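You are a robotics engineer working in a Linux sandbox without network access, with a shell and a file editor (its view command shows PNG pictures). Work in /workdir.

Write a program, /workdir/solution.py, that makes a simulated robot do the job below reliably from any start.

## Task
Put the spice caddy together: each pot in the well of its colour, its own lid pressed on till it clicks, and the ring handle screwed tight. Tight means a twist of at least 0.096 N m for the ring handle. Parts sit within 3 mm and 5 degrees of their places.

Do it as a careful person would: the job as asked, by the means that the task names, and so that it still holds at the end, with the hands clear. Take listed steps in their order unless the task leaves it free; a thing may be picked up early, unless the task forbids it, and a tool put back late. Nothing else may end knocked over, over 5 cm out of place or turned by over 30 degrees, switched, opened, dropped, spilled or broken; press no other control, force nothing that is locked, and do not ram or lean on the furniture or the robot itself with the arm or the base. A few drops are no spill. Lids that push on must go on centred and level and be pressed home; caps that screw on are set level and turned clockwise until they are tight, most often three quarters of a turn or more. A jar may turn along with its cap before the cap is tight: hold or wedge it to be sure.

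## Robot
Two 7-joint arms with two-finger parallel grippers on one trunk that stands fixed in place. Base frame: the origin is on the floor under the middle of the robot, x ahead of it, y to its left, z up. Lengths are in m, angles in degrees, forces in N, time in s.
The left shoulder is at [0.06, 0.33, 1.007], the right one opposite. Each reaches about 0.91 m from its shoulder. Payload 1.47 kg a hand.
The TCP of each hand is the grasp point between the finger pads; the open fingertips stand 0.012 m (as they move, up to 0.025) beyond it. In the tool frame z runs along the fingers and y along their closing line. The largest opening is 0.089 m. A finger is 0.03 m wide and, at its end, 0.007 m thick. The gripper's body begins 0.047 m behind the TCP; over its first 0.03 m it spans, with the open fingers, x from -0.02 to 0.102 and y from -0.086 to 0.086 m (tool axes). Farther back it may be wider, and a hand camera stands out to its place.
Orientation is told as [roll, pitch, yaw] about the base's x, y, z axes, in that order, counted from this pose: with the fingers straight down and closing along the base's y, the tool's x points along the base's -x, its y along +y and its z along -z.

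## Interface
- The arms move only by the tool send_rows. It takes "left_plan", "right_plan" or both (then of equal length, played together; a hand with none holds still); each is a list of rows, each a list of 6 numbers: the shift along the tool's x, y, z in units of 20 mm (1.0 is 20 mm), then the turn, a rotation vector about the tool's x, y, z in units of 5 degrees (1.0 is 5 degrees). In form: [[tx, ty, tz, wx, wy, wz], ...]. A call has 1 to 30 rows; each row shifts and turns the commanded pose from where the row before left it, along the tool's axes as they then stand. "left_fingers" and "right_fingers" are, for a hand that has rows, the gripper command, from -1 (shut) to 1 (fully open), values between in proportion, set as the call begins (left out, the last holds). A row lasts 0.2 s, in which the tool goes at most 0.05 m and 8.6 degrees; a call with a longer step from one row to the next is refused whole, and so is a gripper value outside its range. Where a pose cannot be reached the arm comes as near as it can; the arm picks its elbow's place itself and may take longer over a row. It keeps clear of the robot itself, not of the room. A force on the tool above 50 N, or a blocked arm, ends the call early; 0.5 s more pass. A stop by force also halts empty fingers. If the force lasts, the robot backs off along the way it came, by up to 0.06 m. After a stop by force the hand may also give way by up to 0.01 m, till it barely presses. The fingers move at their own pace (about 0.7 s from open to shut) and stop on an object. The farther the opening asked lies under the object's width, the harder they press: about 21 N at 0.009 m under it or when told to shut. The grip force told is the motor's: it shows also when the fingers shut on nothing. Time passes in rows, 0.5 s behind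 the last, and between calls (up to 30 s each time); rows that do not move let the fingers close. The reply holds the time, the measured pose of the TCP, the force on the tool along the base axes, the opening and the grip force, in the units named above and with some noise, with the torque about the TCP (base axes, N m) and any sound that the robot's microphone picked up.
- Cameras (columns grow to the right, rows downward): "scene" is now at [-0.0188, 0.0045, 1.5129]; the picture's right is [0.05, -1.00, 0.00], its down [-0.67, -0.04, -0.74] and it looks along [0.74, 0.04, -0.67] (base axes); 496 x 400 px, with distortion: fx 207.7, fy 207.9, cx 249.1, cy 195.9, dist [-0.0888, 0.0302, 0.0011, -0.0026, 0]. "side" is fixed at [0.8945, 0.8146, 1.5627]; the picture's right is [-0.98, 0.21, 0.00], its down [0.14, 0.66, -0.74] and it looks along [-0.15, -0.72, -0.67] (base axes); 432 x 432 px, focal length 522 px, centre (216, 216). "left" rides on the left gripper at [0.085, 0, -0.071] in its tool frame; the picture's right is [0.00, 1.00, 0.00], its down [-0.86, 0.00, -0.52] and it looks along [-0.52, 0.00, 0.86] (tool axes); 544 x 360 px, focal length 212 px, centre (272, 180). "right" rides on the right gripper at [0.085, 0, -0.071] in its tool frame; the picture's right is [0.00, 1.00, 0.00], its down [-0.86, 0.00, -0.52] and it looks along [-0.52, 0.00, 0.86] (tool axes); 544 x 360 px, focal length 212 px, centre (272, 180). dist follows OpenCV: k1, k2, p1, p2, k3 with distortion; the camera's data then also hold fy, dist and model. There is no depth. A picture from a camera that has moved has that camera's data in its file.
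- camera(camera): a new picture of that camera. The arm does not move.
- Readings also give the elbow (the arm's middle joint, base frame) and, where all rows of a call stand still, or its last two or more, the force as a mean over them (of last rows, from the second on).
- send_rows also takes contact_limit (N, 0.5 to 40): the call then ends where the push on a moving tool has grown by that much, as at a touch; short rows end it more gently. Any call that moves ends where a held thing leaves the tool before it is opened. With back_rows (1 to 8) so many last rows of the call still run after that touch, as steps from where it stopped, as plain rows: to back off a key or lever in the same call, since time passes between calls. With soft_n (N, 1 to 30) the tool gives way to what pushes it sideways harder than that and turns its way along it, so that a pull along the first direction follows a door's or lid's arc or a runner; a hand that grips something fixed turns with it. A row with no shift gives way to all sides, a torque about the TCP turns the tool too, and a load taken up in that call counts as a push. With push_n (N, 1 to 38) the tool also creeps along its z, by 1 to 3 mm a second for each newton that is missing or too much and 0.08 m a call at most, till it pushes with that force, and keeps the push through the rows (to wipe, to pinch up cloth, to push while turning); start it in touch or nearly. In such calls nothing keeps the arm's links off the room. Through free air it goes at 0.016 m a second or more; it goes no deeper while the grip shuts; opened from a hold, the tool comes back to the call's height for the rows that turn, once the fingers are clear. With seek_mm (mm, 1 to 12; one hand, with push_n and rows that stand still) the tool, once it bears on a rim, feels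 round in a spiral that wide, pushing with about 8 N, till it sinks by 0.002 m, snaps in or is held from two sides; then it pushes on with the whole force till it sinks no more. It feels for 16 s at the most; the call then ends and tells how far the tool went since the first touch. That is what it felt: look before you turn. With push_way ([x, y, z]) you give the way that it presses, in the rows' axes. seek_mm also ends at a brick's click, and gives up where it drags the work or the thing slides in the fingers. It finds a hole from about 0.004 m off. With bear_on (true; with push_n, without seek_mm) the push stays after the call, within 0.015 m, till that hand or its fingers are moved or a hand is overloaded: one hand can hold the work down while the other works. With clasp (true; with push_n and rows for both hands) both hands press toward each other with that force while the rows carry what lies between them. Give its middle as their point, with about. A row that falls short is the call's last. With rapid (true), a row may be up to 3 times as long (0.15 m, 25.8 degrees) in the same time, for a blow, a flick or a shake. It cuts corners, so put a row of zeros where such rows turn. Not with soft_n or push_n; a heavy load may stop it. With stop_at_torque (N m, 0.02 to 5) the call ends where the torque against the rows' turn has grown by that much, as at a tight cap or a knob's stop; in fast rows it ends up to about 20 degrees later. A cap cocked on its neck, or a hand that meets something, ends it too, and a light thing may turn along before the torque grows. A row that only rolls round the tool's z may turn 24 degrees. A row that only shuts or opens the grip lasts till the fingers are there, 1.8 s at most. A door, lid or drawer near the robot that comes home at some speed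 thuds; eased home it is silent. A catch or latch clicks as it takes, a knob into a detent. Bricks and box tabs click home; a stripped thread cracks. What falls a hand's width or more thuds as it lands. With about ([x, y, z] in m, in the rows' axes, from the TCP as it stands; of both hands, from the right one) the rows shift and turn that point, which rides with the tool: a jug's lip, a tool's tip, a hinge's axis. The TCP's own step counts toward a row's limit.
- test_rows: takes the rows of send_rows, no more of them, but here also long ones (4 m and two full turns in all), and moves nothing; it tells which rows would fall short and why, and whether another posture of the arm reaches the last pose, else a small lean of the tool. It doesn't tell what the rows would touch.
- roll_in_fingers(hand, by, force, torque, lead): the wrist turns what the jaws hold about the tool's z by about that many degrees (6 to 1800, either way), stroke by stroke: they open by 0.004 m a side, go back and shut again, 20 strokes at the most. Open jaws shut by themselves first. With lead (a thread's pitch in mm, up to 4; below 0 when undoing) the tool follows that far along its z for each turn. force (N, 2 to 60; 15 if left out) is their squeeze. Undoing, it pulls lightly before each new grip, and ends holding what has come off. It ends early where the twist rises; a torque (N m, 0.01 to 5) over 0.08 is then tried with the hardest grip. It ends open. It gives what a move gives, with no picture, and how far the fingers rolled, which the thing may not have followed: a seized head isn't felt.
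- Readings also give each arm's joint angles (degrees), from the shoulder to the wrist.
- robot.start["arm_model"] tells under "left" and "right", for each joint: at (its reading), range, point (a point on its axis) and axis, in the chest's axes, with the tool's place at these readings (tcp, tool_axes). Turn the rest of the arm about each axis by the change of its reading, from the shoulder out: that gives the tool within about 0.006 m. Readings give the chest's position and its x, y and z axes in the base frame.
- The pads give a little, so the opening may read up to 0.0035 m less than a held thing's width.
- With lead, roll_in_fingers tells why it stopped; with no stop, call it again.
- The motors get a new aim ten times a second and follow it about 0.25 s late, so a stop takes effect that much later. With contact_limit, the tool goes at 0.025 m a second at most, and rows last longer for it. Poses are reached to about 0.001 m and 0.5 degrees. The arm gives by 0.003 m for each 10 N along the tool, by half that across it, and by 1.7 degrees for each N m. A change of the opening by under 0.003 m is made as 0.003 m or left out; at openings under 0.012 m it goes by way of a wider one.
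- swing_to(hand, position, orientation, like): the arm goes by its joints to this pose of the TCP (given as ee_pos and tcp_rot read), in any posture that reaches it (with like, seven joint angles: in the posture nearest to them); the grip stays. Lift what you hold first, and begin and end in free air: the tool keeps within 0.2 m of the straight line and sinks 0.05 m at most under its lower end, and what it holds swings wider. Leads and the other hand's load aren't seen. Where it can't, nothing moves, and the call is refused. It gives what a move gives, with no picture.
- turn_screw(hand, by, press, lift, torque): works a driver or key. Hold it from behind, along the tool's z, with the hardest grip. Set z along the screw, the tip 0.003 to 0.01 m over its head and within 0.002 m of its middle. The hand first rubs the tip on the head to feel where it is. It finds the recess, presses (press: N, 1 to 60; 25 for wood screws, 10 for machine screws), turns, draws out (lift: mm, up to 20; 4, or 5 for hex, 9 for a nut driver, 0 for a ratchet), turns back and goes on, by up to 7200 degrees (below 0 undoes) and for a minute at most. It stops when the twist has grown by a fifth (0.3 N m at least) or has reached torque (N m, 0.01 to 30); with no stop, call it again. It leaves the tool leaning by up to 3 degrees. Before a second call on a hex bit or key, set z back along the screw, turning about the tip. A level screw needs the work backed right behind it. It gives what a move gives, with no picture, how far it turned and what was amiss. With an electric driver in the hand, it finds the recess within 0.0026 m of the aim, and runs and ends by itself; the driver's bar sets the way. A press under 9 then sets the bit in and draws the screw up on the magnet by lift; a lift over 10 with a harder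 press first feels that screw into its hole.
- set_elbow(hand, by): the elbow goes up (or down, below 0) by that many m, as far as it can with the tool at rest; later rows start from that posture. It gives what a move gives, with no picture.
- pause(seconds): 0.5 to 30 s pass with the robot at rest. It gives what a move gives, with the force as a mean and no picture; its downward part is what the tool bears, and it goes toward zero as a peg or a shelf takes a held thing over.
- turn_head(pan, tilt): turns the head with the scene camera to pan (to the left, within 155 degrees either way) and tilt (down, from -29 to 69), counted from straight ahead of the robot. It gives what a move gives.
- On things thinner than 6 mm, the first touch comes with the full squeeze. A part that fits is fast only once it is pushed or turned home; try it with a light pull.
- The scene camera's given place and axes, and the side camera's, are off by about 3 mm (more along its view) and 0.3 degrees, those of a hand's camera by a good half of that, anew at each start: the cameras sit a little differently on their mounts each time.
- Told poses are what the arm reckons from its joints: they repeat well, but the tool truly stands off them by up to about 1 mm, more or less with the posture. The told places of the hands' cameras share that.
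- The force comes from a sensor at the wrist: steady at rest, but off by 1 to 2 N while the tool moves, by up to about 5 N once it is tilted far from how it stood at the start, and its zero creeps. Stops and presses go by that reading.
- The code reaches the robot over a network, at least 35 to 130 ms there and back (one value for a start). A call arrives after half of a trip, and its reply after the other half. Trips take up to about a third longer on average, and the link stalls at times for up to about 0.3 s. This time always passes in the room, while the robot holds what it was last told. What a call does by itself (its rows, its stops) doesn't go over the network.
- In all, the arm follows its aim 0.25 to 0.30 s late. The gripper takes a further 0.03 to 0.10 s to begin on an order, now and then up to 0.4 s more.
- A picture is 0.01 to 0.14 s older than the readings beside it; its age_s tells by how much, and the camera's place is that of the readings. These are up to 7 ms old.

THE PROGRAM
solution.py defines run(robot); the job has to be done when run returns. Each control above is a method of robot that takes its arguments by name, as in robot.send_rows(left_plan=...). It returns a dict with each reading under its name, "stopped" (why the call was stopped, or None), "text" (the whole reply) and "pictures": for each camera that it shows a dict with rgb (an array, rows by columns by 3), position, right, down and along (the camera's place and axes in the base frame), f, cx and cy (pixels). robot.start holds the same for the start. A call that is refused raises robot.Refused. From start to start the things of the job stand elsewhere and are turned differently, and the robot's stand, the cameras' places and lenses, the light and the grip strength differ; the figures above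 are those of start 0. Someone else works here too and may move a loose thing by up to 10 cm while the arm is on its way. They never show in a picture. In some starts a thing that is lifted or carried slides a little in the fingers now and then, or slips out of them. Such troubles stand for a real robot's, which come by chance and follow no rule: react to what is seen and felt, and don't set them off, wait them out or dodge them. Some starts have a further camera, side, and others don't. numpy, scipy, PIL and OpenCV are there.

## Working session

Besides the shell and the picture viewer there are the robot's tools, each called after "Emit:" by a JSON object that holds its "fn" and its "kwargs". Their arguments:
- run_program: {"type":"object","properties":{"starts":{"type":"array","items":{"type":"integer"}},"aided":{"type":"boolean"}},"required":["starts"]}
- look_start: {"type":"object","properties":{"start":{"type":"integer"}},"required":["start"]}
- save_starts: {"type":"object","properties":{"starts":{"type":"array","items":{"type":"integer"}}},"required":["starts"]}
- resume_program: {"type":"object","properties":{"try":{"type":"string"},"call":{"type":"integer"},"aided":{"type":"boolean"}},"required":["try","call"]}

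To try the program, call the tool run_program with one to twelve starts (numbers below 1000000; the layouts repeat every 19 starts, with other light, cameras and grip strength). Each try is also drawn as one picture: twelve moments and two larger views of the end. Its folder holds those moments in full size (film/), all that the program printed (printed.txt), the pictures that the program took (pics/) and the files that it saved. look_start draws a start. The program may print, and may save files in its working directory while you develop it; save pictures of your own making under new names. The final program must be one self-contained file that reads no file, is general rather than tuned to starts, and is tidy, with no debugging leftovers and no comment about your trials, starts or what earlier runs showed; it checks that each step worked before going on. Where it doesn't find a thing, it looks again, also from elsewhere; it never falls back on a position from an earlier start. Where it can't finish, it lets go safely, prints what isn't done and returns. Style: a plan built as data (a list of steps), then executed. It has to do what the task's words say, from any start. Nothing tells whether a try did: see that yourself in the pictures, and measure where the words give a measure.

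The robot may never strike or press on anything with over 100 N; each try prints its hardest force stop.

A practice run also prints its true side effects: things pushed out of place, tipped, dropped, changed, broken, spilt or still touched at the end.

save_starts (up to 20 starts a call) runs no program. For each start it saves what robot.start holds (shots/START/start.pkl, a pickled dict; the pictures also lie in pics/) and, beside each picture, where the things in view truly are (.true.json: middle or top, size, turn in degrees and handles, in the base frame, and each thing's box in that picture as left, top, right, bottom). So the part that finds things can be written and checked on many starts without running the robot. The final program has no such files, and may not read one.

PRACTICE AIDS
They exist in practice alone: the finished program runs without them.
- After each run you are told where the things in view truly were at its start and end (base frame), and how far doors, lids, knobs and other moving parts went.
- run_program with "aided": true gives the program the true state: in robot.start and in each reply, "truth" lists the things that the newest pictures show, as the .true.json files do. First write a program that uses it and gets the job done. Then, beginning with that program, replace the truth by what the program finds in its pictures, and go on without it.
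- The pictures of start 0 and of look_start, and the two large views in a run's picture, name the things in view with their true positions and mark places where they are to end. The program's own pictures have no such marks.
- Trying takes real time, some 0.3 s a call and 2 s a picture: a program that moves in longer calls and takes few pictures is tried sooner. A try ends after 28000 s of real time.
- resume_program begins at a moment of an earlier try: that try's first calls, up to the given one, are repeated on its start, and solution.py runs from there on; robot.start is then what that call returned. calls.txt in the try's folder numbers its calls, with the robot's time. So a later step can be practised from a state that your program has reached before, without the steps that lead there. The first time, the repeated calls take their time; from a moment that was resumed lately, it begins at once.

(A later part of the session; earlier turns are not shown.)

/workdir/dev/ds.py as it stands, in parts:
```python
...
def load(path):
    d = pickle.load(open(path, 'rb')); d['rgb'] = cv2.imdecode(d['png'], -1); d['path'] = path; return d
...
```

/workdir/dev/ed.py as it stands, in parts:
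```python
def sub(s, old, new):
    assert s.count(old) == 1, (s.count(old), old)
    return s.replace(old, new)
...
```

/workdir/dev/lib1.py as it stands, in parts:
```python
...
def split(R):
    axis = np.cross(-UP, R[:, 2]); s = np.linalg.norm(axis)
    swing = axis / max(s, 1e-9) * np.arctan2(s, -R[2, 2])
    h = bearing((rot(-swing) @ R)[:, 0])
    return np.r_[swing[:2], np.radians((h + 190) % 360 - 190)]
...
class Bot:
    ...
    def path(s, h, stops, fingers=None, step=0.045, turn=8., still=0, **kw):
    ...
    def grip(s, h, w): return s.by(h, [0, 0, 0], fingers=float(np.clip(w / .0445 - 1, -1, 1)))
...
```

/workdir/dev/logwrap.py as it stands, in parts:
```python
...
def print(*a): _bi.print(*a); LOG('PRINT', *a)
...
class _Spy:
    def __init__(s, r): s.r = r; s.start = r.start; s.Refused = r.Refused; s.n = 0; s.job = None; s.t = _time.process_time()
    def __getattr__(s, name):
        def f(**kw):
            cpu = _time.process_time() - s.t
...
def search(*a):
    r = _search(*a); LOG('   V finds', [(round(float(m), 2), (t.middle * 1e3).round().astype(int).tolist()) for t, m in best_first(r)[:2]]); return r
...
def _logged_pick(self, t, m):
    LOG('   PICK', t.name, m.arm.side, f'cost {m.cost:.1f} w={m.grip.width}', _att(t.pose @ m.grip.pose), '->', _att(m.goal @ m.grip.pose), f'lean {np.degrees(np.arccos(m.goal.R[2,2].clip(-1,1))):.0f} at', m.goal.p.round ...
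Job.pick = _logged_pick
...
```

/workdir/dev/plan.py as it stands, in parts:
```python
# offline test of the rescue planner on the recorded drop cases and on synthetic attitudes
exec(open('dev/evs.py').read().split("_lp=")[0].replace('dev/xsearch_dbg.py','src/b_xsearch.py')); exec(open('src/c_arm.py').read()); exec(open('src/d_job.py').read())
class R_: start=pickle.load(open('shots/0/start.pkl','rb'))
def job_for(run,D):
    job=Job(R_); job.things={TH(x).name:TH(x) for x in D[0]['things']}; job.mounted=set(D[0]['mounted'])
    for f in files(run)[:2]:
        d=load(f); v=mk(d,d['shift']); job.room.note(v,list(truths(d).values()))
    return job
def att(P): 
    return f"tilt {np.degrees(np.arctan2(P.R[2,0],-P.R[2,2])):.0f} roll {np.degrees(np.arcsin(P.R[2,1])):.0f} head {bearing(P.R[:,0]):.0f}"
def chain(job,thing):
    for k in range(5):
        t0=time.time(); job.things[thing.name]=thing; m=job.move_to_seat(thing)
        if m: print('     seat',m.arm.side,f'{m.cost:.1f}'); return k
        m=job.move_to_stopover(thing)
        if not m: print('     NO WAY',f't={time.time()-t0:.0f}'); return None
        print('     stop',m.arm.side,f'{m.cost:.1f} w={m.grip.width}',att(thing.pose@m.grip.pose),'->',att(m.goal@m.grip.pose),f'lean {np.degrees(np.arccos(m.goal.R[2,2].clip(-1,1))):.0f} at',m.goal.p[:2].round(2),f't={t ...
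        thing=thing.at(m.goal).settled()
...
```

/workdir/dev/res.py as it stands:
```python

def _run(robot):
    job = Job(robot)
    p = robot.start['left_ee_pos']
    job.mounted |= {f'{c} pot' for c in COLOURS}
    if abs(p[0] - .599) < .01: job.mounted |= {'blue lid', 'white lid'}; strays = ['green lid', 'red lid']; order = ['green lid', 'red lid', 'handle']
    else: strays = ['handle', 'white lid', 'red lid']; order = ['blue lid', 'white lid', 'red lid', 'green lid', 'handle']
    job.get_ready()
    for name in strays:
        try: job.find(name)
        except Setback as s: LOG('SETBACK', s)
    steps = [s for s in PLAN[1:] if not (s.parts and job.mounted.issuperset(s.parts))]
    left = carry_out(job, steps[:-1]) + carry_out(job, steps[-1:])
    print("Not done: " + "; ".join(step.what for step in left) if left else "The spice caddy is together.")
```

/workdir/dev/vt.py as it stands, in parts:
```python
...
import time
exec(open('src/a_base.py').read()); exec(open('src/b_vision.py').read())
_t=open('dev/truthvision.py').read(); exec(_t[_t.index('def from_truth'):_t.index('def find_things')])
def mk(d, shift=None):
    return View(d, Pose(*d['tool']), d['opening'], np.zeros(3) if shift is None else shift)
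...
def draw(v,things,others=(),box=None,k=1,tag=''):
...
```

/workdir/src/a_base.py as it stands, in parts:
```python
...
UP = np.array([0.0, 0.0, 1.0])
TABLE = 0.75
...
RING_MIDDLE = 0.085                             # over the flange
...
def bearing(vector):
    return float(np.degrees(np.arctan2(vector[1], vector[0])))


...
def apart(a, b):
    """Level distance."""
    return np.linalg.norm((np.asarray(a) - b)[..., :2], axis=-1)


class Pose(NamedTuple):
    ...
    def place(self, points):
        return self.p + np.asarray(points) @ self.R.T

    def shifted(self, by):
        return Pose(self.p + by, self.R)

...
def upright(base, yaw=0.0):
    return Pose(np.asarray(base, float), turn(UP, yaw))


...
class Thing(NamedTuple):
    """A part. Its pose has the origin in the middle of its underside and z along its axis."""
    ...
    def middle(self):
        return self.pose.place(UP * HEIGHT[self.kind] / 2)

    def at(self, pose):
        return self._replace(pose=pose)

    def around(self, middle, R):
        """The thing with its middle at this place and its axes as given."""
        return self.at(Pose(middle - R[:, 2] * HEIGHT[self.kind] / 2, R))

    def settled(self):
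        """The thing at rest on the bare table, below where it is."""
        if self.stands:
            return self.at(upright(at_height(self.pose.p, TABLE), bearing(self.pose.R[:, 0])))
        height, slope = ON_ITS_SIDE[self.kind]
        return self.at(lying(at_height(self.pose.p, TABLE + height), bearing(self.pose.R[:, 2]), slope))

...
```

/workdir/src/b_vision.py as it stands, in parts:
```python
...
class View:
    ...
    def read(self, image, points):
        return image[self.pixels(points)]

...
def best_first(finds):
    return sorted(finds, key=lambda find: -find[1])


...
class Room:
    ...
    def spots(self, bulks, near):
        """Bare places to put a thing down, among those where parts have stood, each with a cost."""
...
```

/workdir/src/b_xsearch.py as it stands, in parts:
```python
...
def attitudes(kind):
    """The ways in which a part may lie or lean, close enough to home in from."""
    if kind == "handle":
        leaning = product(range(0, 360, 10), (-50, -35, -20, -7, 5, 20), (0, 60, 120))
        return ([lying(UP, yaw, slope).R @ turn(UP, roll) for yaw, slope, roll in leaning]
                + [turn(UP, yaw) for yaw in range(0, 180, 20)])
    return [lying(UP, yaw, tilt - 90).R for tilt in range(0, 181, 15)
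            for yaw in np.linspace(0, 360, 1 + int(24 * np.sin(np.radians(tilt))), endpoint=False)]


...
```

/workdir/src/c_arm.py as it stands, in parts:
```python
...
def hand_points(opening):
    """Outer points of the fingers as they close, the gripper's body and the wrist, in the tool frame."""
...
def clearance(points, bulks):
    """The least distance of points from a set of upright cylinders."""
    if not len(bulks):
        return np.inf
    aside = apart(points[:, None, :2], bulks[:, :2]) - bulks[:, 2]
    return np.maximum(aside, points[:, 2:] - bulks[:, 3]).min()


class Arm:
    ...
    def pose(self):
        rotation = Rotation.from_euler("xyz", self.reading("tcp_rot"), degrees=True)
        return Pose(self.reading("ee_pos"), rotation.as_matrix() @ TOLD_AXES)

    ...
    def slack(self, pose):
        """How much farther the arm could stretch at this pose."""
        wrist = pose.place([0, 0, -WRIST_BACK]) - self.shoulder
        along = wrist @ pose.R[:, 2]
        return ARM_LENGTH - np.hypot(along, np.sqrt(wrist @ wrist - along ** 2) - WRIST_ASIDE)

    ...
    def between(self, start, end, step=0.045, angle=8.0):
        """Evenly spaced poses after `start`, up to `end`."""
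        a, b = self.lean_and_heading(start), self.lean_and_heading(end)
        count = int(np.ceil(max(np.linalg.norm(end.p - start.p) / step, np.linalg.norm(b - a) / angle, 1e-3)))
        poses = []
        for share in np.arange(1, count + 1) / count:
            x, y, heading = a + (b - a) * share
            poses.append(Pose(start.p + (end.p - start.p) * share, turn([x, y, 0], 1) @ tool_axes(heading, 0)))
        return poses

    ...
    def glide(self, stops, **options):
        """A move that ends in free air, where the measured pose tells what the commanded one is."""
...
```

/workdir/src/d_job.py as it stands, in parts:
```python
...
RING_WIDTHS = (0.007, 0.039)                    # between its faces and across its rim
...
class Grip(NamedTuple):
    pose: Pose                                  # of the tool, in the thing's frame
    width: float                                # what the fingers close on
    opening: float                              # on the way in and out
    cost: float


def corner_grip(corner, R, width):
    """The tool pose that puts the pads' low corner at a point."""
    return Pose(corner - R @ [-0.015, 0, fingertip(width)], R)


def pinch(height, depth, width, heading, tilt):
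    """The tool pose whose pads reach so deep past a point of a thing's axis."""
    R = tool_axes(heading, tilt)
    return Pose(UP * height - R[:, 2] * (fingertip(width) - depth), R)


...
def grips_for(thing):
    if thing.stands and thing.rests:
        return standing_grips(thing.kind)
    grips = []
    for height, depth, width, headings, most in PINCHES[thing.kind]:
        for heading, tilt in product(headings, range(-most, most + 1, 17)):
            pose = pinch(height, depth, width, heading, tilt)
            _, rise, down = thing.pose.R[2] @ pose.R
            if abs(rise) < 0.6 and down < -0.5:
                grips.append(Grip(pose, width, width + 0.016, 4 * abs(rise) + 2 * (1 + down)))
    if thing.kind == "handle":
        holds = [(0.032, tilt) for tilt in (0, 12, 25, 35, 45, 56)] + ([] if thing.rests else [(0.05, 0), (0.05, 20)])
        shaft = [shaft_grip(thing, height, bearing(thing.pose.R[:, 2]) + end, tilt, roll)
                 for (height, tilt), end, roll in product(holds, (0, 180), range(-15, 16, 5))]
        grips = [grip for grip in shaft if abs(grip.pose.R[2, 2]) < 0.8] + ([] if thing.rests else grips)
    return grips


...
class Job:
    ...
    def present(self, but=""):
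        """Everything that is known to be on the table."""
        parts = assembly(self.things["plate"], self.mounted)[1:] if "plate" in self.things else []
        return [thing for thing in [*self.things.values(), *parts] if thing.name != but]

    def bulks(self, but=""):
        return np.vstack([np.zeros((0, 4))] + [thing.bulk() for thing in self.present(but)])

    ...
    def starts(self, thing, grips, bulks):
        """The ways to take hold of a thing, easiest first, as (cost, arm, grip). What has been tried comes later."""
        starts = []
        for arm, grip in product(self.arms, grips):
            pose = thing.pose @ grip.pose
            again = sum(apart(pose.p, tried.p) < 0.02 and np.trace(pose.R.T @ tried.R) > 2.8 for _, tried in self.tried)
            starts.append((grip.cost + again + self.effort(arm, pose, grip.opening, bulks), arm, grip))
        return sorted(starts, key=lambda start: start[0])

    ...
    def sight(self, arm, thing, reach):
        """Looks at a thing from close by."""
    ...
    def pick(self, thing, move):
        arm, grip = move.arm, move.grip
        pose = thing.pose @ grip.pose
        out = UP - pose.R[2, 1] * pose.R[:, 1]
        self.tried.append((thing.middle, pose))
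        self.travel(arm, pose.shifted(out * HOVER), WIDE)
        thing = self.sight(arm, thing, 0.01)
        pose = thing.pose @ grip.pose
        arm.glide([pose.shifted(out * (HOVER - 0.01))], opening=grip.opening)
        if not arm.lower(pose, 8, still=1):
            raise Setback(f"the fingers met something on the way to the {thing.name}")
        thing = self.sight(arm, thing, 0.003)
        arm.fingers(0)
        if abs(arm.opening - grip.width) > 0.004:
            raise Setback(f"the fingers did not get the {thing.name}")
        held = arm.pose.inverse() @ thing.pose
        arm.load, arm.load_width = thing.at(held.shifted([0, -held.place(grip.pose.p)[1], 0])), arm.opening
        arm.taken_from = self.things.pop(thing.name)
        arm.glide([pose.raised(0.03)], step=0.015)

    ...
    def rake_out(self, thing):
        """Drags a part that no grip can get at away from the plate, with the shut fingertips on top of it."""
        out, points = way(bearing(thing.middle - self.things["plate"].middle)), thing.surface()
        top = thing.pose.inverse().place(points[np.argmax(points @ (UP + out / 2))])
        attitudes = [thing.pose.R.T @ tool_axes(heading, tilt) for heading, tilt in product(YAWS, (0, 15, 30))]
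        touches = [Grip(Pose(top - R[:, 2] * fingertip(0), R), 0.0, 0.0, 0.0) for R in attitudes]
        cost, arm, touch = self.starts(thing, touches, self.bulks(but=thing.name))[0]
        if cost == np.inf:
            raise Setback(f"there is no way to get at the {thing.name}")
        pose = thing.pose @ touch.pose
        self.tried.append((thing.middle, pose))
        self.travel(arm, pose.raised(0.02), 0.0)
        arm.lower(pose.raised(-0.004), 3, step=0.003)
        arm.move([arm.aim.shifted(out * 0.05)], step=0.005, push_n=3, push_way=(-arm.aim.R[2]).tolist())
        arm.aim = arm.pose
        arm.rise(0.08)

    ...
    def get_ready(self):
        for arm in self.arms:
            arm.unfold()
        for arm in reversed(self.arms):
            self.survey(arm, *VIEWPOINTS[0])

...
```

```bash
cd /workdir && cat dev/evs.py | head -40; cat > dev/t.py <<'EOF'
import sys; sys.argv=['x','0']
exec(open('dev/plan.py').read().split("if __name__")[0])
run='024_start13'
D=[load(f'runs/{run}/v{n:03d}.pkl') for n in (180,182,184)]
job=job_for(run,D)
known=job.present(but='red lid')
F=best_first(search([mk(d,d['shift']) for d in D],Thing('lid','red',None),known,np.array([.554,-.009,.76])))
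t=F[0][0].settled(); job.things[t.name]=t
pickle.dump(tuple(t.pose),open('dev/t_pose.pkl','wb'))
print(t.middle,bearing(t.pose.R[:,2]),{n:x.middle.round(3) for n,x in job.things.items()})
B=job.bulks(but=t.name)
for c,a,g in job.starts(t,grips_for(t),B)[:40]:
    P=t.pose@g.pose; print(round(c,1),a.side,att(P),round(a.slack(P),3),round(clearance(P.place(hand_points(g.opening)),B),4),round(P.place(hand_points(g.opening))[:,2].min()-TABLE,4))
print(len(job.room.spots(B,t.middle)))
chain(job,t)
EOF
python3 dev/t.py
```

```text
exec(open('dev/vt.py').read()); exec(open('dev/xsearch_dbg.py').read())
cv2.setNumThreads(1)
def cases():
    for r in sorted(glob.glob('runs/01[89]*')):
        L=open(r+'/log.txt').read().split('\n')
        for i,l in enumerate(L):
            if l.startswith('DROP'): p=np.array([float(x) for x in l[l.index('[')+1:-1].split()])
            if l.startswith('LANDED'):
                ns=[int(x.split()[0]) for x in L[i-12:i] if ' camera ' in x][-3:]; D=[load(f'{r}/v{n:03d}.pkl') for n in ns]
                name=l[7:l.index(' {')]; t=eval(l[l.index('{'):l.index('}')+1]); K={TH(x).name:TH(x) for x in D[0]['things']}; me=K.pop(name)
                known=assembly(K['plate'],D[0]['mounted'])[1:]+list(K.values())
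                yield f'{r[5:8]}/{r[14:]}/{ns[0]}',D,me,known,t,K['plate'].pose.p+p
_lp=likely_places
def likely_places(*a):
    p=_lp(*a)
    for c in STRAY: p=p[np.linalg.norm(p-c,axis=1)>.035]
    return p
def strays(D,t,known): return [np.array(x['centre']) for d in D for x in d['truth'] if x['name']!=t['name'] and ('pot' in x['name'] or 'handle' in x['name']) and min(np.linalg.norm(k.middle-x['centre']) for k in known)>.008]
if __name__=='__main__':
  for i,(tag,D,me,known,t,near) in enumerate(cases()):
    if not eval(sys.argv[1]): continue
    STRAY=strays(D,t,known); V=[mk(d,d['shift']) for d in D]; t0=time.time(); F=search(V,me,known,near); c=np.array(t['centre']); G,npl,nc=DBG
    rank=next((k for k,(s,g) in enumerate(G) if np.linalg.norm(g.middle-c)<.008 and abs(np.degrees(np.arccos(g.pose.R[2,2]))-t['tilt'])<16),None)
    f,m=F[0]; wrong=[round(float(m),2) for g,m in F if np.linalg.norm(g.middle-c)>.008][:1]
    print(i,tag,me.name,'tilt',t['tilt'],f'-> {np.degrees(np.arccos(f.pose.R[2,2])):.0f} err',((f.middle-c)*1e3).round(1),f'm={m:.2f} wrong',wrong,'rank',rank,f'places {npl} cells {nc} t={time.time()-t0:.0f}',flush=True)
    def full(g):
        L=[visible_edges(v,g,known) for v in V]
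        return sum(v.match(p,a,np.zeros((1,3)))[0]*len(p) for v,(p,a) in zip(V,L))/(sum(len(p) for p,_ in L)+40)
    def show(tag,g,m): print('      ',tag,f'{m:.2f} full {full(g):.2f} d={np.linalg.norm(g.middle-c)*1e3:.0f} tilt {np.degrees(np.arccos(g.pose.R[2,2])):.0f}',could_rest(g,known,.005),[colour_of(v,g,known) for v in V] if g.colour else '',flush=True)
    show('best',*F[0])
    far=[g for s_,g in G if np.linalg.norm(g.middle-c)>(.06 if me.kind=='handle' else .03)][:12]
    E=[strange_edges(v,known) for v in V]; S=[softened(e,1.0) for e in E]
    W=sorted([home_in(V,S,g,known,(.002,.002)) for g in far],key=lambda f:-f[1])[:3]
    for g,m in [home_in(V,E,g,known,(.001,.001,.0005)) for g,_ in W]: show('far ',g,m)
    cv2.imwrite(f'dev/s{i:02d}.png',np.vstack([draw(v,[f],known,box=(c,100),k=1,tag=tag) for v in V]))
[ 0.5534 -0.0091  0.7641] -157.1076132762871 {'plate': array([0.666, 0.056, 0.755]), 'handle': array([ 0.779, -0.135,  0.757]), 'green lid': array([ 0.722, -0.086,  0.769]), 'red lid': array([ 0.553, -0.009,  0.764])}
0.2 right tilt 6 roll -0 head 23 0.152 0.0207 0.0119
0.2 right tilt -11 roll -0 head 23 0.075 0.0105 0.0107
0.3 right tilt 23 roll -0 head 23 0.22 0.0196 0.0082
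0.6 right tilt 40 roll -0 head 23 0.265 0.0199 0.0056
0.9 right tilt 7 roll -12 head 30 0.156 0.0236 0.003
1.0 left tilt 6 roll -0 head 23 0.135 0.0207 0.0119
1.0 left tilt -11 roll -0 head 23 0.09 0.0105 0.0107
1.1 right tilt 57 roll -0 head 23 0.277 0.0217 0.0044
1.1 left tilt 23 roll -0 head 23 0.169 0.0196 0.0082
1.2 right tilt 7 roll 12 head 16 0.135 0.0152 0.003
1.4 left tilt 40 roll -0 head 23 0.19 0.0199 0.0056
1.7 left tilt 7 roll 12 head 16 0.18 0.0152 0.003
1.9 left tilt 57 roll -0 head 23 0.196 0.0217 0.0044
2.0 left tilt 7 roll -12 head 30 0.08 0.0236 0.003
2.1 left tilt -6 roll 0 head -157 0.135 0.0207 0.0119
2.1 left tilt 11 roll 0 head -157 0.09 0.023 0.0107
2.2 left tilt -23 roll 0 head -157 0.169 0.0196 0.0082
2.3 left tilt 28 roll 0 head -157 0.041 0.022 0.0073
2.8 left tilt 10 roll 12 head -146 0.048 0.0265 0.0023
2.8 left tilt -7 roll 12 head -150 0.08 0.0244 0.003
3.1 left tilt -7 roll -12 head -164 0.18 0.0152 0.003
3.2 left tilt 10 roll -12 head -168 0.126 0.0157 0.0023
6.0 right tilt -10 roll 12 head 12 0.061 0.0006 0.0023
6.3 right tilt -10 roll -12 head 34 0.077 -0.0008 0.0023
6.4 left tilt -10 roll 12 head 12 0.126 0.0006 0.0023
7.4 left tilt -10 roll -12 head 34 0.048 -0.0008 0.0023
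inf left tilt -35 roll -35 head 75 -0.042 -0.0458 -0.0358
inf left tilt -18 roll -35 head 64 -0.046 -0.0172 -0.0129
inf left tilt -1 roll -35 head 53 -0.045 -0.0133 -0.0097
inf left tilt 16 roll -35 head 43 -0.038 0.0054 -0.0125
inf left tilt 33 roll -35 head 32 -0.026 0.0109 -0.015
inf left tilt 50 roll -35 head 18 -0.011 0.0118 -0.0165
inf left tilt -41 roll -24 head 61 -0.03 -0.036 -0.0329
inf left tilt -24 roll -24 head 52 -0.016 -0.0127 -0.008
inf left tilt -7 roll -24 head 44 0.002 -0.0096 -0.0047
inf left tilt 10 roll -24 head 37 0.021 0.0174 -0.0053
inf left tilt 27 roll -24 head 29 0.04 0.0175 -0.0085
inf left tilt 44 roll -24 head 20 0.058 0.0184 -0.0106
inf left tilt -44 roll -12 head 43 -0.019 -0.0272 -0.0233
inf left tilt -27 roll -12 head 38 0.014 -0.0178 -0.0011
0
     NO WAY t=0
```

```bash
cd /workdir && cat dev/ed.py && python3 - <<'EOF'
exec(open('dev/ed.py').read())
s=open('src/c_arm.py').read()
old="        count = int(np.ceil(max(np.linalg.norm(end.p - start.p) / step, np.linalg.norm(b - a) / angle, 1e-3)))\n"
new="        swing = apart(a, b) + abs(a[2] - b[2])\n        count = int(np.ceil(max(np.linalg.norm(end.p - start.p) / step, swing / angle, 1e-3)))\n"
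assert old in s; open('src/c_arm.py','w').write(s.replace(old,new))
s=open('dev/res.py').read()
s=s.replace("    job.get_ready()\n","    job.get_ready()\n    job.room.places += [np.array(p) for p in ((.55,-.25),(.78,-.25),(.58,.29),(.8,.22))]\n")
open('dev/res.py','w').write(s)
EOF
sh dev/mk logwrap res
```

```text
def sub(s, old, new):
    assert s.count(old) == 1, (s.count(old), old)
    return s.replace(old, new)
def between(s, a, b, new):
    i = s.index(a); j = s.index(b, i) if b else len(s)
    return s[:i] + new + s[j:]
```

Emit:
{"fn": "resume_program", "kwargs": {"try": "019_start16", "call": 224, "aided": true}}

```text
start 16: the program ran to its end; ended at 3773 s after 863 calls; force stops 0; side effects: none; picture: runs/025_start16/film.png
truly, at the start (base frame, m): caddy plate middle [0.703, 0.088, 0.758], turned -76.0 degrees; red spice pot middle [0.571, 0.337, 0.77], turned -94.0 degrees; green spice pot middle [0.823, 0.253, 0.77], turned -82.0 degrees; blue spice pot middle [0.696, 0.328, 0.77], turned -96.0 degrees; white spice pot middle [0.725, 0.245, 0.77], turned -65.0 degrees; ring handle middle [0.745, -0.19, 0.757], turned 146.0 degrees; red pot lid middle [0.733, -0.093, 0.769], turned -93.0 degrees; green pot lid middle [0.539, -0.061, 0.769], turned 72.0 degrees; blue pot lid middle [0.64, -0.153, 0.769], turned 144.0 degrees; white pot lid middle [0.551, -0.163, 0.769], turned -126.0 degrees; water jug middle [0.65, 0.75, 0.855], turned -160.0 degrees
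truly, at the end (base frame, m): caddy plate middle [0.703, 0.087, 0.758], turned -76.0 degrees; red spice pot middle [0.661, 0.114, 0.774], turned -107.0 degrees; green spice pot middle [0.677, 0.044, 0.774], turned -109.0 degrees; blue spice pot middle [0.746, 0.061, 0.774], turned -112.0 degrees; white spice pot middle [0.73, 0.131, 0.774], turned -125.0 degrees; ring handle middle [0.626, 0.086, 0.766], turned -96.0 degrees; red pot lid middle [0.661, 0.114, 0.807], turned -151.0 degrees; green pot lid middle [0.677, 0.044, 0.807], turned 83.0 degrees; blue pot lid middle [0.746, 0.061, 0.807], turned 127.0 degrees; white pot lid middle [0.73, 0.131, 0.807], turned 24.0 degrees; plain brass plate middle [0.75, -0.36, 0.76], turned 0.0 degrees; water jug middle [0.65, 0.75, 0.855], turned -160.0 degrees
set the ring handle on the stud: the fingers did not get the handle
set the ring handle on the stud: there is no way to take the handle to its place
set the ring handle on the stud: the handle is not where it was
set the ring handle on the stud: the fingers did not get the handle
set the ring handle on the stud: the fingers met something on the way to the handle
set the ring handle on the stud: the handle is not where it was
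set the ring handle on the stud: the fingers did not get the handle
Not done: set the ring handle on the stud; screw the ring handle tight
```

```bash
cd /workdir; grep -n 'PICK\|PRINT\|SEARCH\|finds\|=====' runs/025_start16/log.txt | cut -c1-200 | head -120
```

```text
42:   V finds [(0.3, [626, 82, 759]), (0.3, [627, 82, 759])]
43:   V SEARCH handle tilt 92 [626.  82. 759.]  [(90, [-0.9, 2.3, -7.0])]
74:   V finds [(0.35, [554, 22, 765]), (0.35, [554, 22, 765])]
75:   V SEARCH white lid tilt 125 [554.  22. 764.] rests [(125, [-1.0, -0.3, -0.9])]
89:   V finds [(0.46, [683, -8, 777]), (0.45, [683, -8, 778])]
90:   V SEARCH red lid tilt 41 [683.  -8. 777.]  [(41, [-0.8, -0.4, -1.0])]
91:===== press the blue lid on
95:   PICK blue lid right cost 0.6 w=0.016 tilt 31 roll 0 head 60 -> tilt 31 roll 0 head 30 lean 0 at [0.744 0.062 0.788]
118:===== press the white lid on
150:   V finds [(0.42, [554, 21, 765]), (0.42, [554, 22, 765])]
151:   V SEARCH white lid tilt 125 [554.  21. 764.] rests [(125, [-1.2, -0.7, -0.9])]
152:   PICK white lid left cost 12.4 w=0.052 tilt 11 roll 0 head -13 -> tilt 11 roll 0 head -60 lean 125 at [ 0.617 -0.087  0.775]
166:   PICK white lid right cost 5.9 w=0.052 tilt 57 roll -0 head 120 -> tilt -34 roll 0 head -45 lean 34 at [ 0.633 -0.108  0.762]
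186:   PICK white lid right cost 0.2 w=0.016 tilt 31 roll 0 head 15 -> tilt 31 roll 0 head 30 lean 0 at [0.727 0.128 0.788]
208:===== press the red lid on
221:   V finds [(0.48, [684, -8, 778]), (0.48, [684, -8, 778])]
222:   V SEARCH red lid tilt 41 [684.  -8. 778.]  [(41, [-0.1, -0.5, -0.5])]
223:   PICK red lid right cost 2.3 w=0.016 tilt 24 roll -0 head 97 -> tilt -17 roll 0 head 15 lean 0 at [ 0.625 -0.15   0.75 ]
238:   PICK red lid right cost 0.1 w=0.016 tilt 31 roll 0 head 15 -> tilt 31 roll 0 head 30 lean 0 at [0.659 0.113 0.788]
260:===== press the green lid on
264:   PICK green lid left cost 0.1 w=0.016 tilt 31 roll 0 head -30 -> tilt 31 roll 0 head -30 lean 0 at [0.676 0.044 0.788]
289:===== set the ring handle on the stud
301:   V finds [(0.39, [627, 80, 763]), (0.39, [627, 80, 763])]
302:   V SEARCH handle tilt 87 [627.  80. 763.]  [(90, [-0.2, 0.1, -3.0])]
303:   PICK RAKE lean handle
325:   V finds [(0.32, [628, 86, 768]), (0.31, [618, 60, 764])]
326:   V SEARCH handle tilt 89 [618.  60. 764.]  [(90, [-9.4, -22.7, -1.5])]
327:   PICK handle left cost 15.1 w=0.0116 tilt 20 roll -5 head -48 -> tilt 26 roll -0 head -30 lean 95 at [ 0.67  -0.076  0.761]
336:PRINT set the ring handle on the stud: the fingers did not get the handle
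338:===== set the ring handle on the stud
369:   V finds [(0.47, [627, 83, 764]), (0.45, [627, 83, 764])]
370:   V SEARCH handle tilt 89 [627.  83. 764.]  [(90, [0.5, 0.1, -2.0])]
371:   PICK RAKE lean handle
389:   V finds [(0.33, [618, 60, 764]), (0.31, [615, 110, 765])]
390:   V SEARCH handle tilt 90 [615. 110. 765.]  [(90, [-12.8, 26.7, -1.0])]
391:   PICK RAKE lean handle
408:   V finds [(0.31, [613, 60, 775]), (0.31, [613, 60, 775])]
415:   V finds [(0.44, [627, 84, 764]), (0.44, [627, 84, 764])]
416:   V SEARCH handle tilt 89 [627.  84. 764.]  [(90, [0.0, -0.5, -2.0])]
417:   PICK RAKE lean handle
451:   V finds [(0.43, [628, 82, 765]), (0.34, [617, 108, 763])]
452:   V SEARCH handle tilt 91 [628.  82. 765.]  [(90, [0.5, -0.5, -1.5])]
453:   PICK RAKE lean handle
475:   V finds [(0.31, [629, 86, 769]), (0.3, [618, 60, 764])]
482:   V finds [(0.47, [628, 83, 764]), (0.47, [628, 83, 764])]
483:   V SEARCH handle tilt 89 [628.  83. 764.]  [(90, [-0.5, 0.0, -1.0])]
484:   PICK RAKE lean handle
505:   V finds [(0.43, [629, 83, 764]), (0.43, [629, 83, 764])]
512:   V finds [(0.44, [629, 82, 764]), (0.44, [629, 82, 764])]
519:   V finds [(0.3, [521, 464, 771]), (0.27, [524, 462, 784])]
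527:   V finds [(0.25, [677, -401, 773]), (0.24, [677, -399, 773])]
528:   V SEARCH handle tilt 98 [618. 107. 769.]  [(90, [-10.5, 25.0, 4.0])]
529:PRINT set the ring handle on the stud: there is no way to take the handle to its place
531:===== set the ring handle on the stud
544:   V finds [(0.45, [629, 82, 764]), (0.44, [629, 85, 769])]
551:   V finds [(0.46, [629, 82, 764]), (0.46, [629, 82, 764])]
558:   V finds [(0.32, [787, 440, 784]), (0.31, [516, 476, 759])]
559:   V SEARCH handle tilt 107 [787. 440. 784.]  [(90, [158.0, 358.5, 19.0])]
560:   PICK handle left cost 10.0 w=0.01556 tilt 25 roll 0 head -4 -> tilt 12 roll 0 head -15 lean 95 at [0.65  0.187 0.773]
568:PRINT set the ring handle on the stud: the handle is not where it was
570:===== set the ring handle on the stud
583:   V finds [(0.31, [619, 108, 768]), (0.3, [617, 109, 766])]
590:   V finds [(0.46, [629, 82, 764]), (0.46, [629, 82, 764])]
597:   V finds [(0.28, [522, 464, 772]), (0.27, [529, 453, 784])]
605:   V finds [(0.24, [677, -400, 771]), (0.24, [677, -401, 772])]
606:   V SEARCH handle tilt 95 [619. 108. 768.]  [(90, [-10.5, 25.5, 3.0])]
607:   PICK RAKE lean handle
632:   V finds [(0.45, [629, 85, 769]), (0.45, [629, 85, 769])]
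639:   V finds [(0.46, [629, 82, 764]), (0.46, [629, 82, 764])]
646:   V finds [(0.3, [518, 470, 766]), (0.29, [528, 455, 782])]
654:   V finds [(0.26, [685, -412, 762]), (0.25, [677, -400, 774])]
655:   V SEARCH handle tilt 88 [618.  58. 763.]  [(90, [-11.0, -24.5, -2.0])]
656:   PICK handle left cost 17.0 w=0.0116 tilt 20 roll -5 head -51 -> tilt 26 roll -0 head -30 lean 95 at [ 0.67  -0.076  0.761]
668:PRINT set the ring handle on the stud: the fingers did not get the handle
670:===== set the ring handle on the stud
691:   V finds [(0.32, [618, 111, 766]), (0.31, [618, 112, 763])]
698:   V finds [(0.47, [629, 84, 764]), (0.47, [629, 84, 764])]
705:   V finds [(0.27, [530, 454, 783]), (0.27, [528, 453, 784])]
715:   V finds [(0.24, [678, -404, 773]), (0.24, [678, -402, 772])]
716:   V SEARCH handle tilt 89 [629.  84. 764.]  [(90, [-0.0, 0.5, -1.5])]
717:   PICK RAKE lean handle
736:   V finds [(0.43, [630, 87, 767]), (0.41, [630, 84, 764])]
743:   V finds [(0.46, [630, 84, 764]), (0.45, [630, 85, 764])]
750:   V finds [(0.3, [518, 470, 764]), (0.27, [633, 461, 769])]
758:   V finds [(0.23, [676, -399, 772]), (0.23, [678, -402, 773])]
759:   V SEARCH handle tilt 88 [619.  62. 763.]  [(90, [-10.6, -21.6, -2.0])]
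760:   PICK handle left cost 17.9 w=0.0116 tilt 20 roll -5 head -49 -> tilt 26 roll -0 head -30 lean 95 at [ 0.645 -0.051  0.761]
769:PRINT set the ring handle on the stud: the fingers met something on the way to the handle
772:===== set the ring handle on the stud
793:   V finds [(0.41, [630, 84, 764]), (0.41, [630, 84, 764])]
800:   V finds [(0.46, [630, 84, 764]), (0.46, [630, 84, 764])]
807:   V finds [(0.3, [557, 460, 764]), (0.28, [558, 461, 763])]
815:   V finds [(0.27, [681, -408, 761]), (0.27, [681, -407, 762])]
816:   V SEARCH handle tilt 97 [618. 111. 768.]  [(90, [-12.5, 27.0, 3.5])]
817:   PICK RAKE lean handle
842:   V finds [(0.42, [631, 86, 769]), (0.34, [631, 86, 768])]
849:   V finds [(0.49, [631, 84, 764]), (0.49, [631, 84, 764])]
856:   V finds [(0.31, [518, 470, 765]), (0.31, [518, 470, 766])]
866:   V finds [(0.24, [678, -401, 771]), (0.24, [678, -402, 771])]
867:   V SEARCH handle tilt 89 [631.  84. 764.]  [(90, [-0.5, -0.5, -1.5])]
868:   PICK RAKE lean handle
905:   V finds [(0.33, [620, 110, 765]), (0.32, [619, 58, 764])]
912:   V finds [(0.48, [632, 83, 764]), (0.47, [632, 83, 764])]
919:   V finds [(0.3, [524, 466, 769]), (0.29, [522, 464, 772])]
927:   V finds [(0.24, [677, -402, 772]), (0.23, [676, -399, 773])]
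928:   V SEARCH handle tilt 91 [620. 110. 765.]  [(90, [-12.0, 27.5, 0.0])]
929:   PICK RAKE lean handle
967:   V finds [(0.44, [632, 83, 765]), (0.44, [632, 83, 765])]
974:   V finds [(0.45, [632, 84, 764]), (0.45, [632, 84, 764])]
981:   V finds [(0.31, [517, 477, 758]), (0.28, [528, 457, 779])]
989:   V finds [(0.24, [677, -401, 771]), (0.23, [678, -402, 770])]
990:   V SEARCH handle tilt 89 [632.  84. 764.]  [(90, [-0.0, 0.5, -1.0])]
991:   PICK RAKE lean handle
1016:   V finds [(0.4, [624, 83, 766]), (0.39, [625, 82, 761])]
1023:   V finds [(0.49, [624, 83, 766]), (0.48, [624, 83, 766])]
1030:   V finds [(0.3, [517, 469, 766]), (0.29, [525, 464, 772])]
1038:   V finds [(0.27, [680, -406, 760]), (0.24, [678, -401, 772])]
1039:   V SEARCH handle tilt 94 [616.  62. 762.]  [(102, [-9.0, -21.3, -5.5])]
1040:   PICK handle left cost 19.5 w=0.0116 tilt 20 roll -5 head -46 -> tilt 20 roll 0 head -30 lean 95 at [ 0.67  -0.076  0.761]
1051:PRINT set the ring handle on the stud: the handle is not where it was
```

View /workdir/runs/025_start16/film.png

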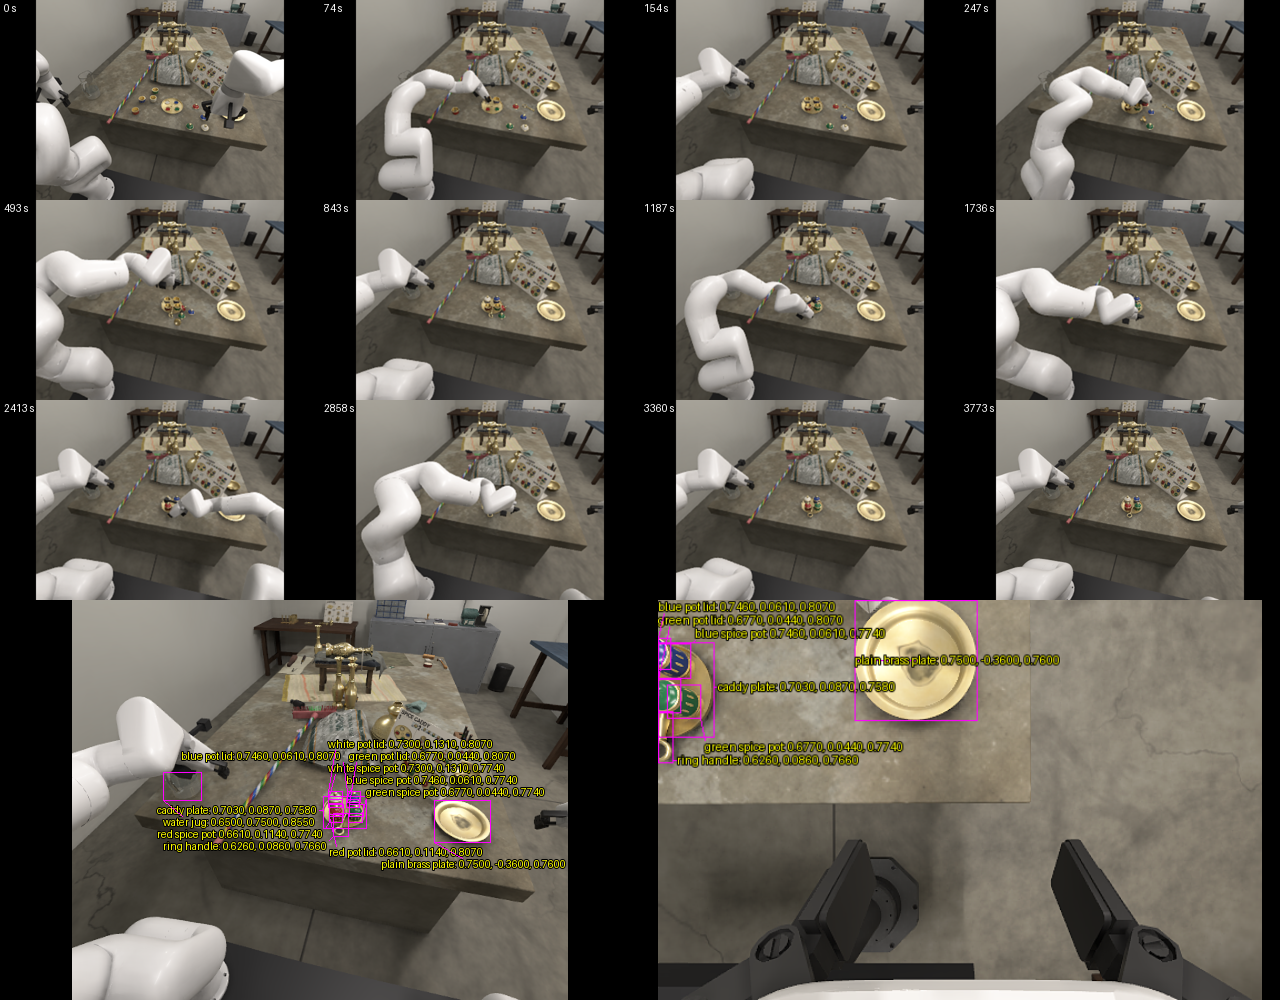

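```bash
cd /workdir && sed -n 292,312p runs/025_start16/log.txt | cut -c1-230; cat > dev/t.py <<'EOF'
import sys; sys.argv=['x','0']
exec(open('dev/plan.py').read().split("if __name__")[0])
run='025_start16'
L=open(f'runs/{run}/log.txt').read().split('\n')
ns=[int(x.split()[0]) for x in L[290:301] if ' camera ' in x][-3:]
D=[load(f'runs/{run}/v{n:03d}.pkl') for n in ns]
job=job_for(run,D); job.room.places += [np.array(p) for p in ((.55,-.25),(.78,-.25),(.58,.29),(.8,.22))]
known=job.present(but='handle')
if not os.path.exists('dev/t_pose16.pkl'):
    V=[mk(d,d['shift']) for d in D]
    F=best_first(search(V,Thing('handle','',None),known,np.array([.627,.08,.76])))
    pickle.dump(tuple(F[0][0].pose),open('dev/t_pose16.pkl','wb'))
    cv2.imwrite('dev/m.png',np.hstack([draw(v,[F[0][0]],known,box=(F[0][0].middle,100),k=2,tag='') for v in V]))
t=Thing('handle','',Pose(*pickle.load(open('dev/t_pose16.pkl','rb')))); job.things[t.name]=t
print(t.middle,t.pose.R.round(2),t.pose.place(UP*RING_MIDDLE),{n:x.middle.round(3) for n,x in job.things.items()})
B=job.bulks(but=t.name)
for c,a,g in job.starts(t,grips_for(t),B):
    P=t.pose@g.pose
    if c<np.inf or g.width in RING_WIDTHS and a.side=='left': print(round(c,1),g.width,a.side,att(P),round(a.slack(P),3),round(clearance(P.place(hand_points(g.opening)),B),4),round(P.place(hand_points(g.opening))[:,2].min()-TABLE,4))
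print(len(job.room.spots(B,t.middle)))
chain(job,t)
EOF
python3 dev/t.py
```

```text
219 camera right look_from<survey<find 
   V found {'plate': [703, 86], 'handle': [617, 108]}
220 glide<park<travel r t=983.6 [469.5, -439.7, 1070.0] [-0.1, 30.9, 180.0] F [0.0, 2.1, -1.0] Mz -0.16 o 0.0888 J [-6, -33, -10, 141, 4, 42, -19]   cpu=1.1
221 glide<travel<look_from l t=987.4 [455.8, 107.7, 907.7] [0.0, 28.1, -179.9] F [0.5, 0.7, 0.5] Mz -0.06 o 0.0888 J [-33, -25, 69, 148, 19, 20, 22] {'fingers': 1.0}  
222 camera left look_from<search_for<find 
223 glide<travel<look_from l t=989.7 [555.3, 238.4, 908.5] [0.0, 28.1, -180.0] F [0.8, 1.0, 0.8] Mz -0.07 o 0.0888 J [-61, -7, 73, 142, 3, 13, 11] {'fingers': 1.0}  
224 camera left look_from<search_for<find 
225 glide<travel<look_from l t=992.5 [555.0, -22.4, 907.6] [0.0, 28.1, -179.9] F [0.9, 0.9, 0.5] Mz -0.07 o 0.0888 J [-87, -30, 122, 114, 14, 28, 33] {'fingers': 1.0}  
226 camera left look_from<search_for<find 
   V finds [(0.39, [627, 80, 763]), (0.39, [627, 80, 763])]
   V SEARCH handle tilt 87 [627.  80. 763.]  [(90, [-0.2, 0.1, -3.0])]
   PICK RAKE lean handle
227 glide<rise<unfold l t=1024.3 [555.3, -21.7, 1080.5] [0.0, 28.1, -179.9] F [0.8, 0.7, 0.8] Mz -0.07 o 0.0888 J [-79, -19, 111, 97, 2, 52, 35] {'fingers': 1.0}  cpu=83.7
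228 unfold<travel<rake_out l t=1027.6 [469.6, 439.6, 1070.1] [-0.1, 31.0, -180.0] F [1.0, 0.5, 0.4] Mz -0.07 o 0.0888 J [-6, -33, -10, 141, 4, 42, -19]   
229 glide<travel<rake_out l t=1031.4 [584.5, 90.6, 821.7] [-0.1, 0.1, 150.2] F [0.7, 0.7, 0.3] Mz 0.03 o 0.0 J [12, 31, 15, 101, -10, 49, 1] {'fingers': -1.0}  
230 lower<rake_out<_logged_rake l t=1033.7 [585.0, 90.4, 797.6] [-0.1, 0.0, 149.7] F [0.4, 0.8, 0.3] Mz 0.03 o 0.0 J [12, 33, 14, 102, -11, 46, 1] {'contact_limit': 3}  
231 rake_out<_logged_rake<take l t=1036.6 [534.7, 86.3, 785.7] [-0.1, 0.0, 149.7] F [0.6, 0.8, 0.4] Mz 0.03 o 0.0 J [13, 28, 15, 113, -11, 40, 4] {'push_n': 3}  
232 glide<rise<rake_out l t=1037.8 [535.2, 86.5, 865.8] [-0.1, 0.1, 149.7] F [0.7, 0.9, 0.1] Mz 0.02 o 0.0 J [12, 19, 17, 110, -7, 51, 2]   
233 glide<park<travel l t=1041.1 [468.3, 439.8, 1069.3] [0.2, 30.9, -179.7] F [0.6, 0.7, 0.4] Mz -0.08 o 0.0 J [-6, -33, -11, 142, 4, 42, -18]   
234 glide<park<travel l t=1042.2 [470.7, 440.5, 1069.6] [0.2, 30.9, -179.7] F [0.7, 0.9, 0.8] Mz -0.09 o 0.0 J [-6, -33, -11, 141, 4, 42, -19]   
235 glide<travel<look_from r t=1045.0 [568.1, -120.0, 1047.8] [0.1, 28.0, -179.8] F [0.2, 1.5, -1.0] Mz -0.1 o 0.0888 J [-4, -5, 30, 118, -14, 42, 34] {'fingers': 1.0}  
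[0.627 0.08  0.763] [[ 0.01 -0.06 -1.  ]
 [ 0.72  0.7  -0.03]
 [ 0.7  -0.71  0.05]] [0.5941 0.0789 0.7647] {'plate': array([0.703, 0.086, 0.755]), 'handle': array([0.627, 0.08 , 0.763])}
30
     NO WAY t=2
```

View /workdir/dev/m.png

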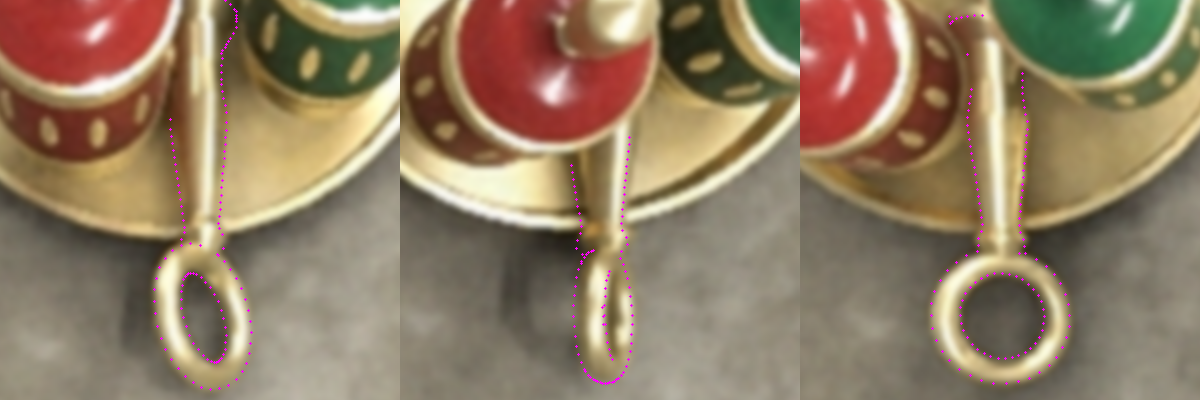

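```bash
cd /workdir && python3 - <<'EOF'
exec(open('dev/ed.py').read())
s=open('src/d_job.py').read()
s=sub(s,'''    cost: float


def corner_grip''','''    cost: float
    spin: float = 0.0                           # how far the closing fingers roll the thing about its axis

    def on(self, thing):
        return thing.spun(self.spin).pose @ self.pose


def corner_grip''')
s=sub(s,'''        for heading, tilt in product(headings, range(-most, most + 1, 17)):
            pose = pinch(height, depth, width, heading, tilt)
            _, rise, down = thing.pose.R[2] @ pose.R
            if abs(rise) < 0.6 and down < -0.5:
                grips.append(Grip(pose, width, width + 0.016, 4 * abs(rise) + 2 * (1 + down)))
''','''        spins = (0, -20, 20, -40, 40) if width == RING_WIDTHS[0] else (0,)
        for heading, tilt, spin in product(headings, range(-most, most + 1, 17), spins):
            pose = pinch(height, depth, width, heading, tilt)
            _, rise, down = thing.spun(spin).pose.R[2] @ pose.R
            if abs(rise) < 0.6 and down < -0.5:
                cost = 4 * abs(rise) + 2 * (1 + down) + abs(spin) / 15
                grips.append(Grip(pose, width, width + 0.016 + abs(spin) / 2000, cost, spin))
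''')
s=sub(s,"            pose = thing.pose @ grip.pose\n            again","            pose = grip.on(thing)\n            again")
s=sub(s,"        pose = thing.pose @ grip.pose\n        out =","        pose = grip.on(thing)\n        out =")
s=sub(s,"        pose = thing.pose @ grip.pose\n        arm.glide([pose.shifted(out","        pose = grip.on(thing)\n        arm.glide([pose.shifted(out")
s=sub(s,"        thing = self.sight(arm, thing, 0.003)\n","        thing = self.sight(arm, thing, 0.003).spun(grip.spin)\n")
s=sub(s,"        arm.taken_from = self.things.pop(thing.name)\n","        arm.taken_from = thing\n        del self.things[thing.name]\n")
s=sub(s,"        pose = thing.pose @ touch.pose\n","        pose = touch.on(thing)\n")
open('src/d_job.py','w').write(s)
s=open('src/a_base.py').read()
s=sub(s,'''    def around(self, middle, R):''','''    def spun(self, angle):
        return self.at(self.pose @ upright(np.zeros(3), angle))

    def around(self, middle, R):''')
open('src/a_base.py','w').write(s)
s=open('src/b_xsearch.py').read()
s=sub(s,"(-50, -35, -20, -7, 5, 20)","(-68, -50, -35, -20, -7, 5, 20)")
open('src/b_xsearch.py','w').write(s)
for f in ('dev/plan.py','dev/logwrap.py'):
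    s=open(f).read().replace('thing.pose@m.grip.pose','m.grip.on(thing)').replace('t.pose @ m.grip.pose','m.grip.on(t)').replace("w={m.grip.width}'","w={m.grip.width} spin {m.grip.spin}'")
    open(f,'w').write(s)
s=open('dev/logwrap.py').read()
s=sub(s,"            s.t = _time.process_time()\n            return rep","            s.t = _time.process_time()\n            if _time.time() - s.t0 > 2400: raise RuntimeError('dev time cap')\n            return rep")
s=sub(s,"s.job = None;","s.job = None; s.t0 = _time.time();")
open('dev/logwrap.py','w').write(s)
s=open('dev/t.py').read().replace('t.pose@g.pose','g.on(t)').replace("c<np.inf or g.width in RING_WIDTHS and a.side=='left'","c<np.inf").replace('g.width,','g.width,g.spin,')
open('dev/t.py','w').write(s)
EOF
python3 dev/t.py
```

```text
[0.627 0.08  0.763] [[ 0.01 -0.06 -1.  ]
 [ 0.72  0.7  -0.03]
 [ 0.7  -0.71  0.05]] [0.5941 0.0789 0.7647] {'plate': array([0.703, 0.086, 0.755]), 'handle': array([0.627, 0.08 , 0.763])}
7.5 0.007 -40 left tilt 2 roll 6 head 2 0.154 0.0021 0.0025
7.6 0.007 -40 right tilt 2 roll 6 head 2 0.044 0.0021 0.0025
30
     stop left 16.3 w=0.007 spin -40 tilt 2 roll 6 head 2 -> tilt 10 roll 0 head -45 lean 95 at [ 0.66 -0.16] t=3
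     stop left 4.8 w=0.01556 spin 0.0 tilt 56 roll 0 head -45 -> tilt -39 roll 0 head 60 lean 0 at [ 0.6  -0.12] t=2
     seat left 1.7
```

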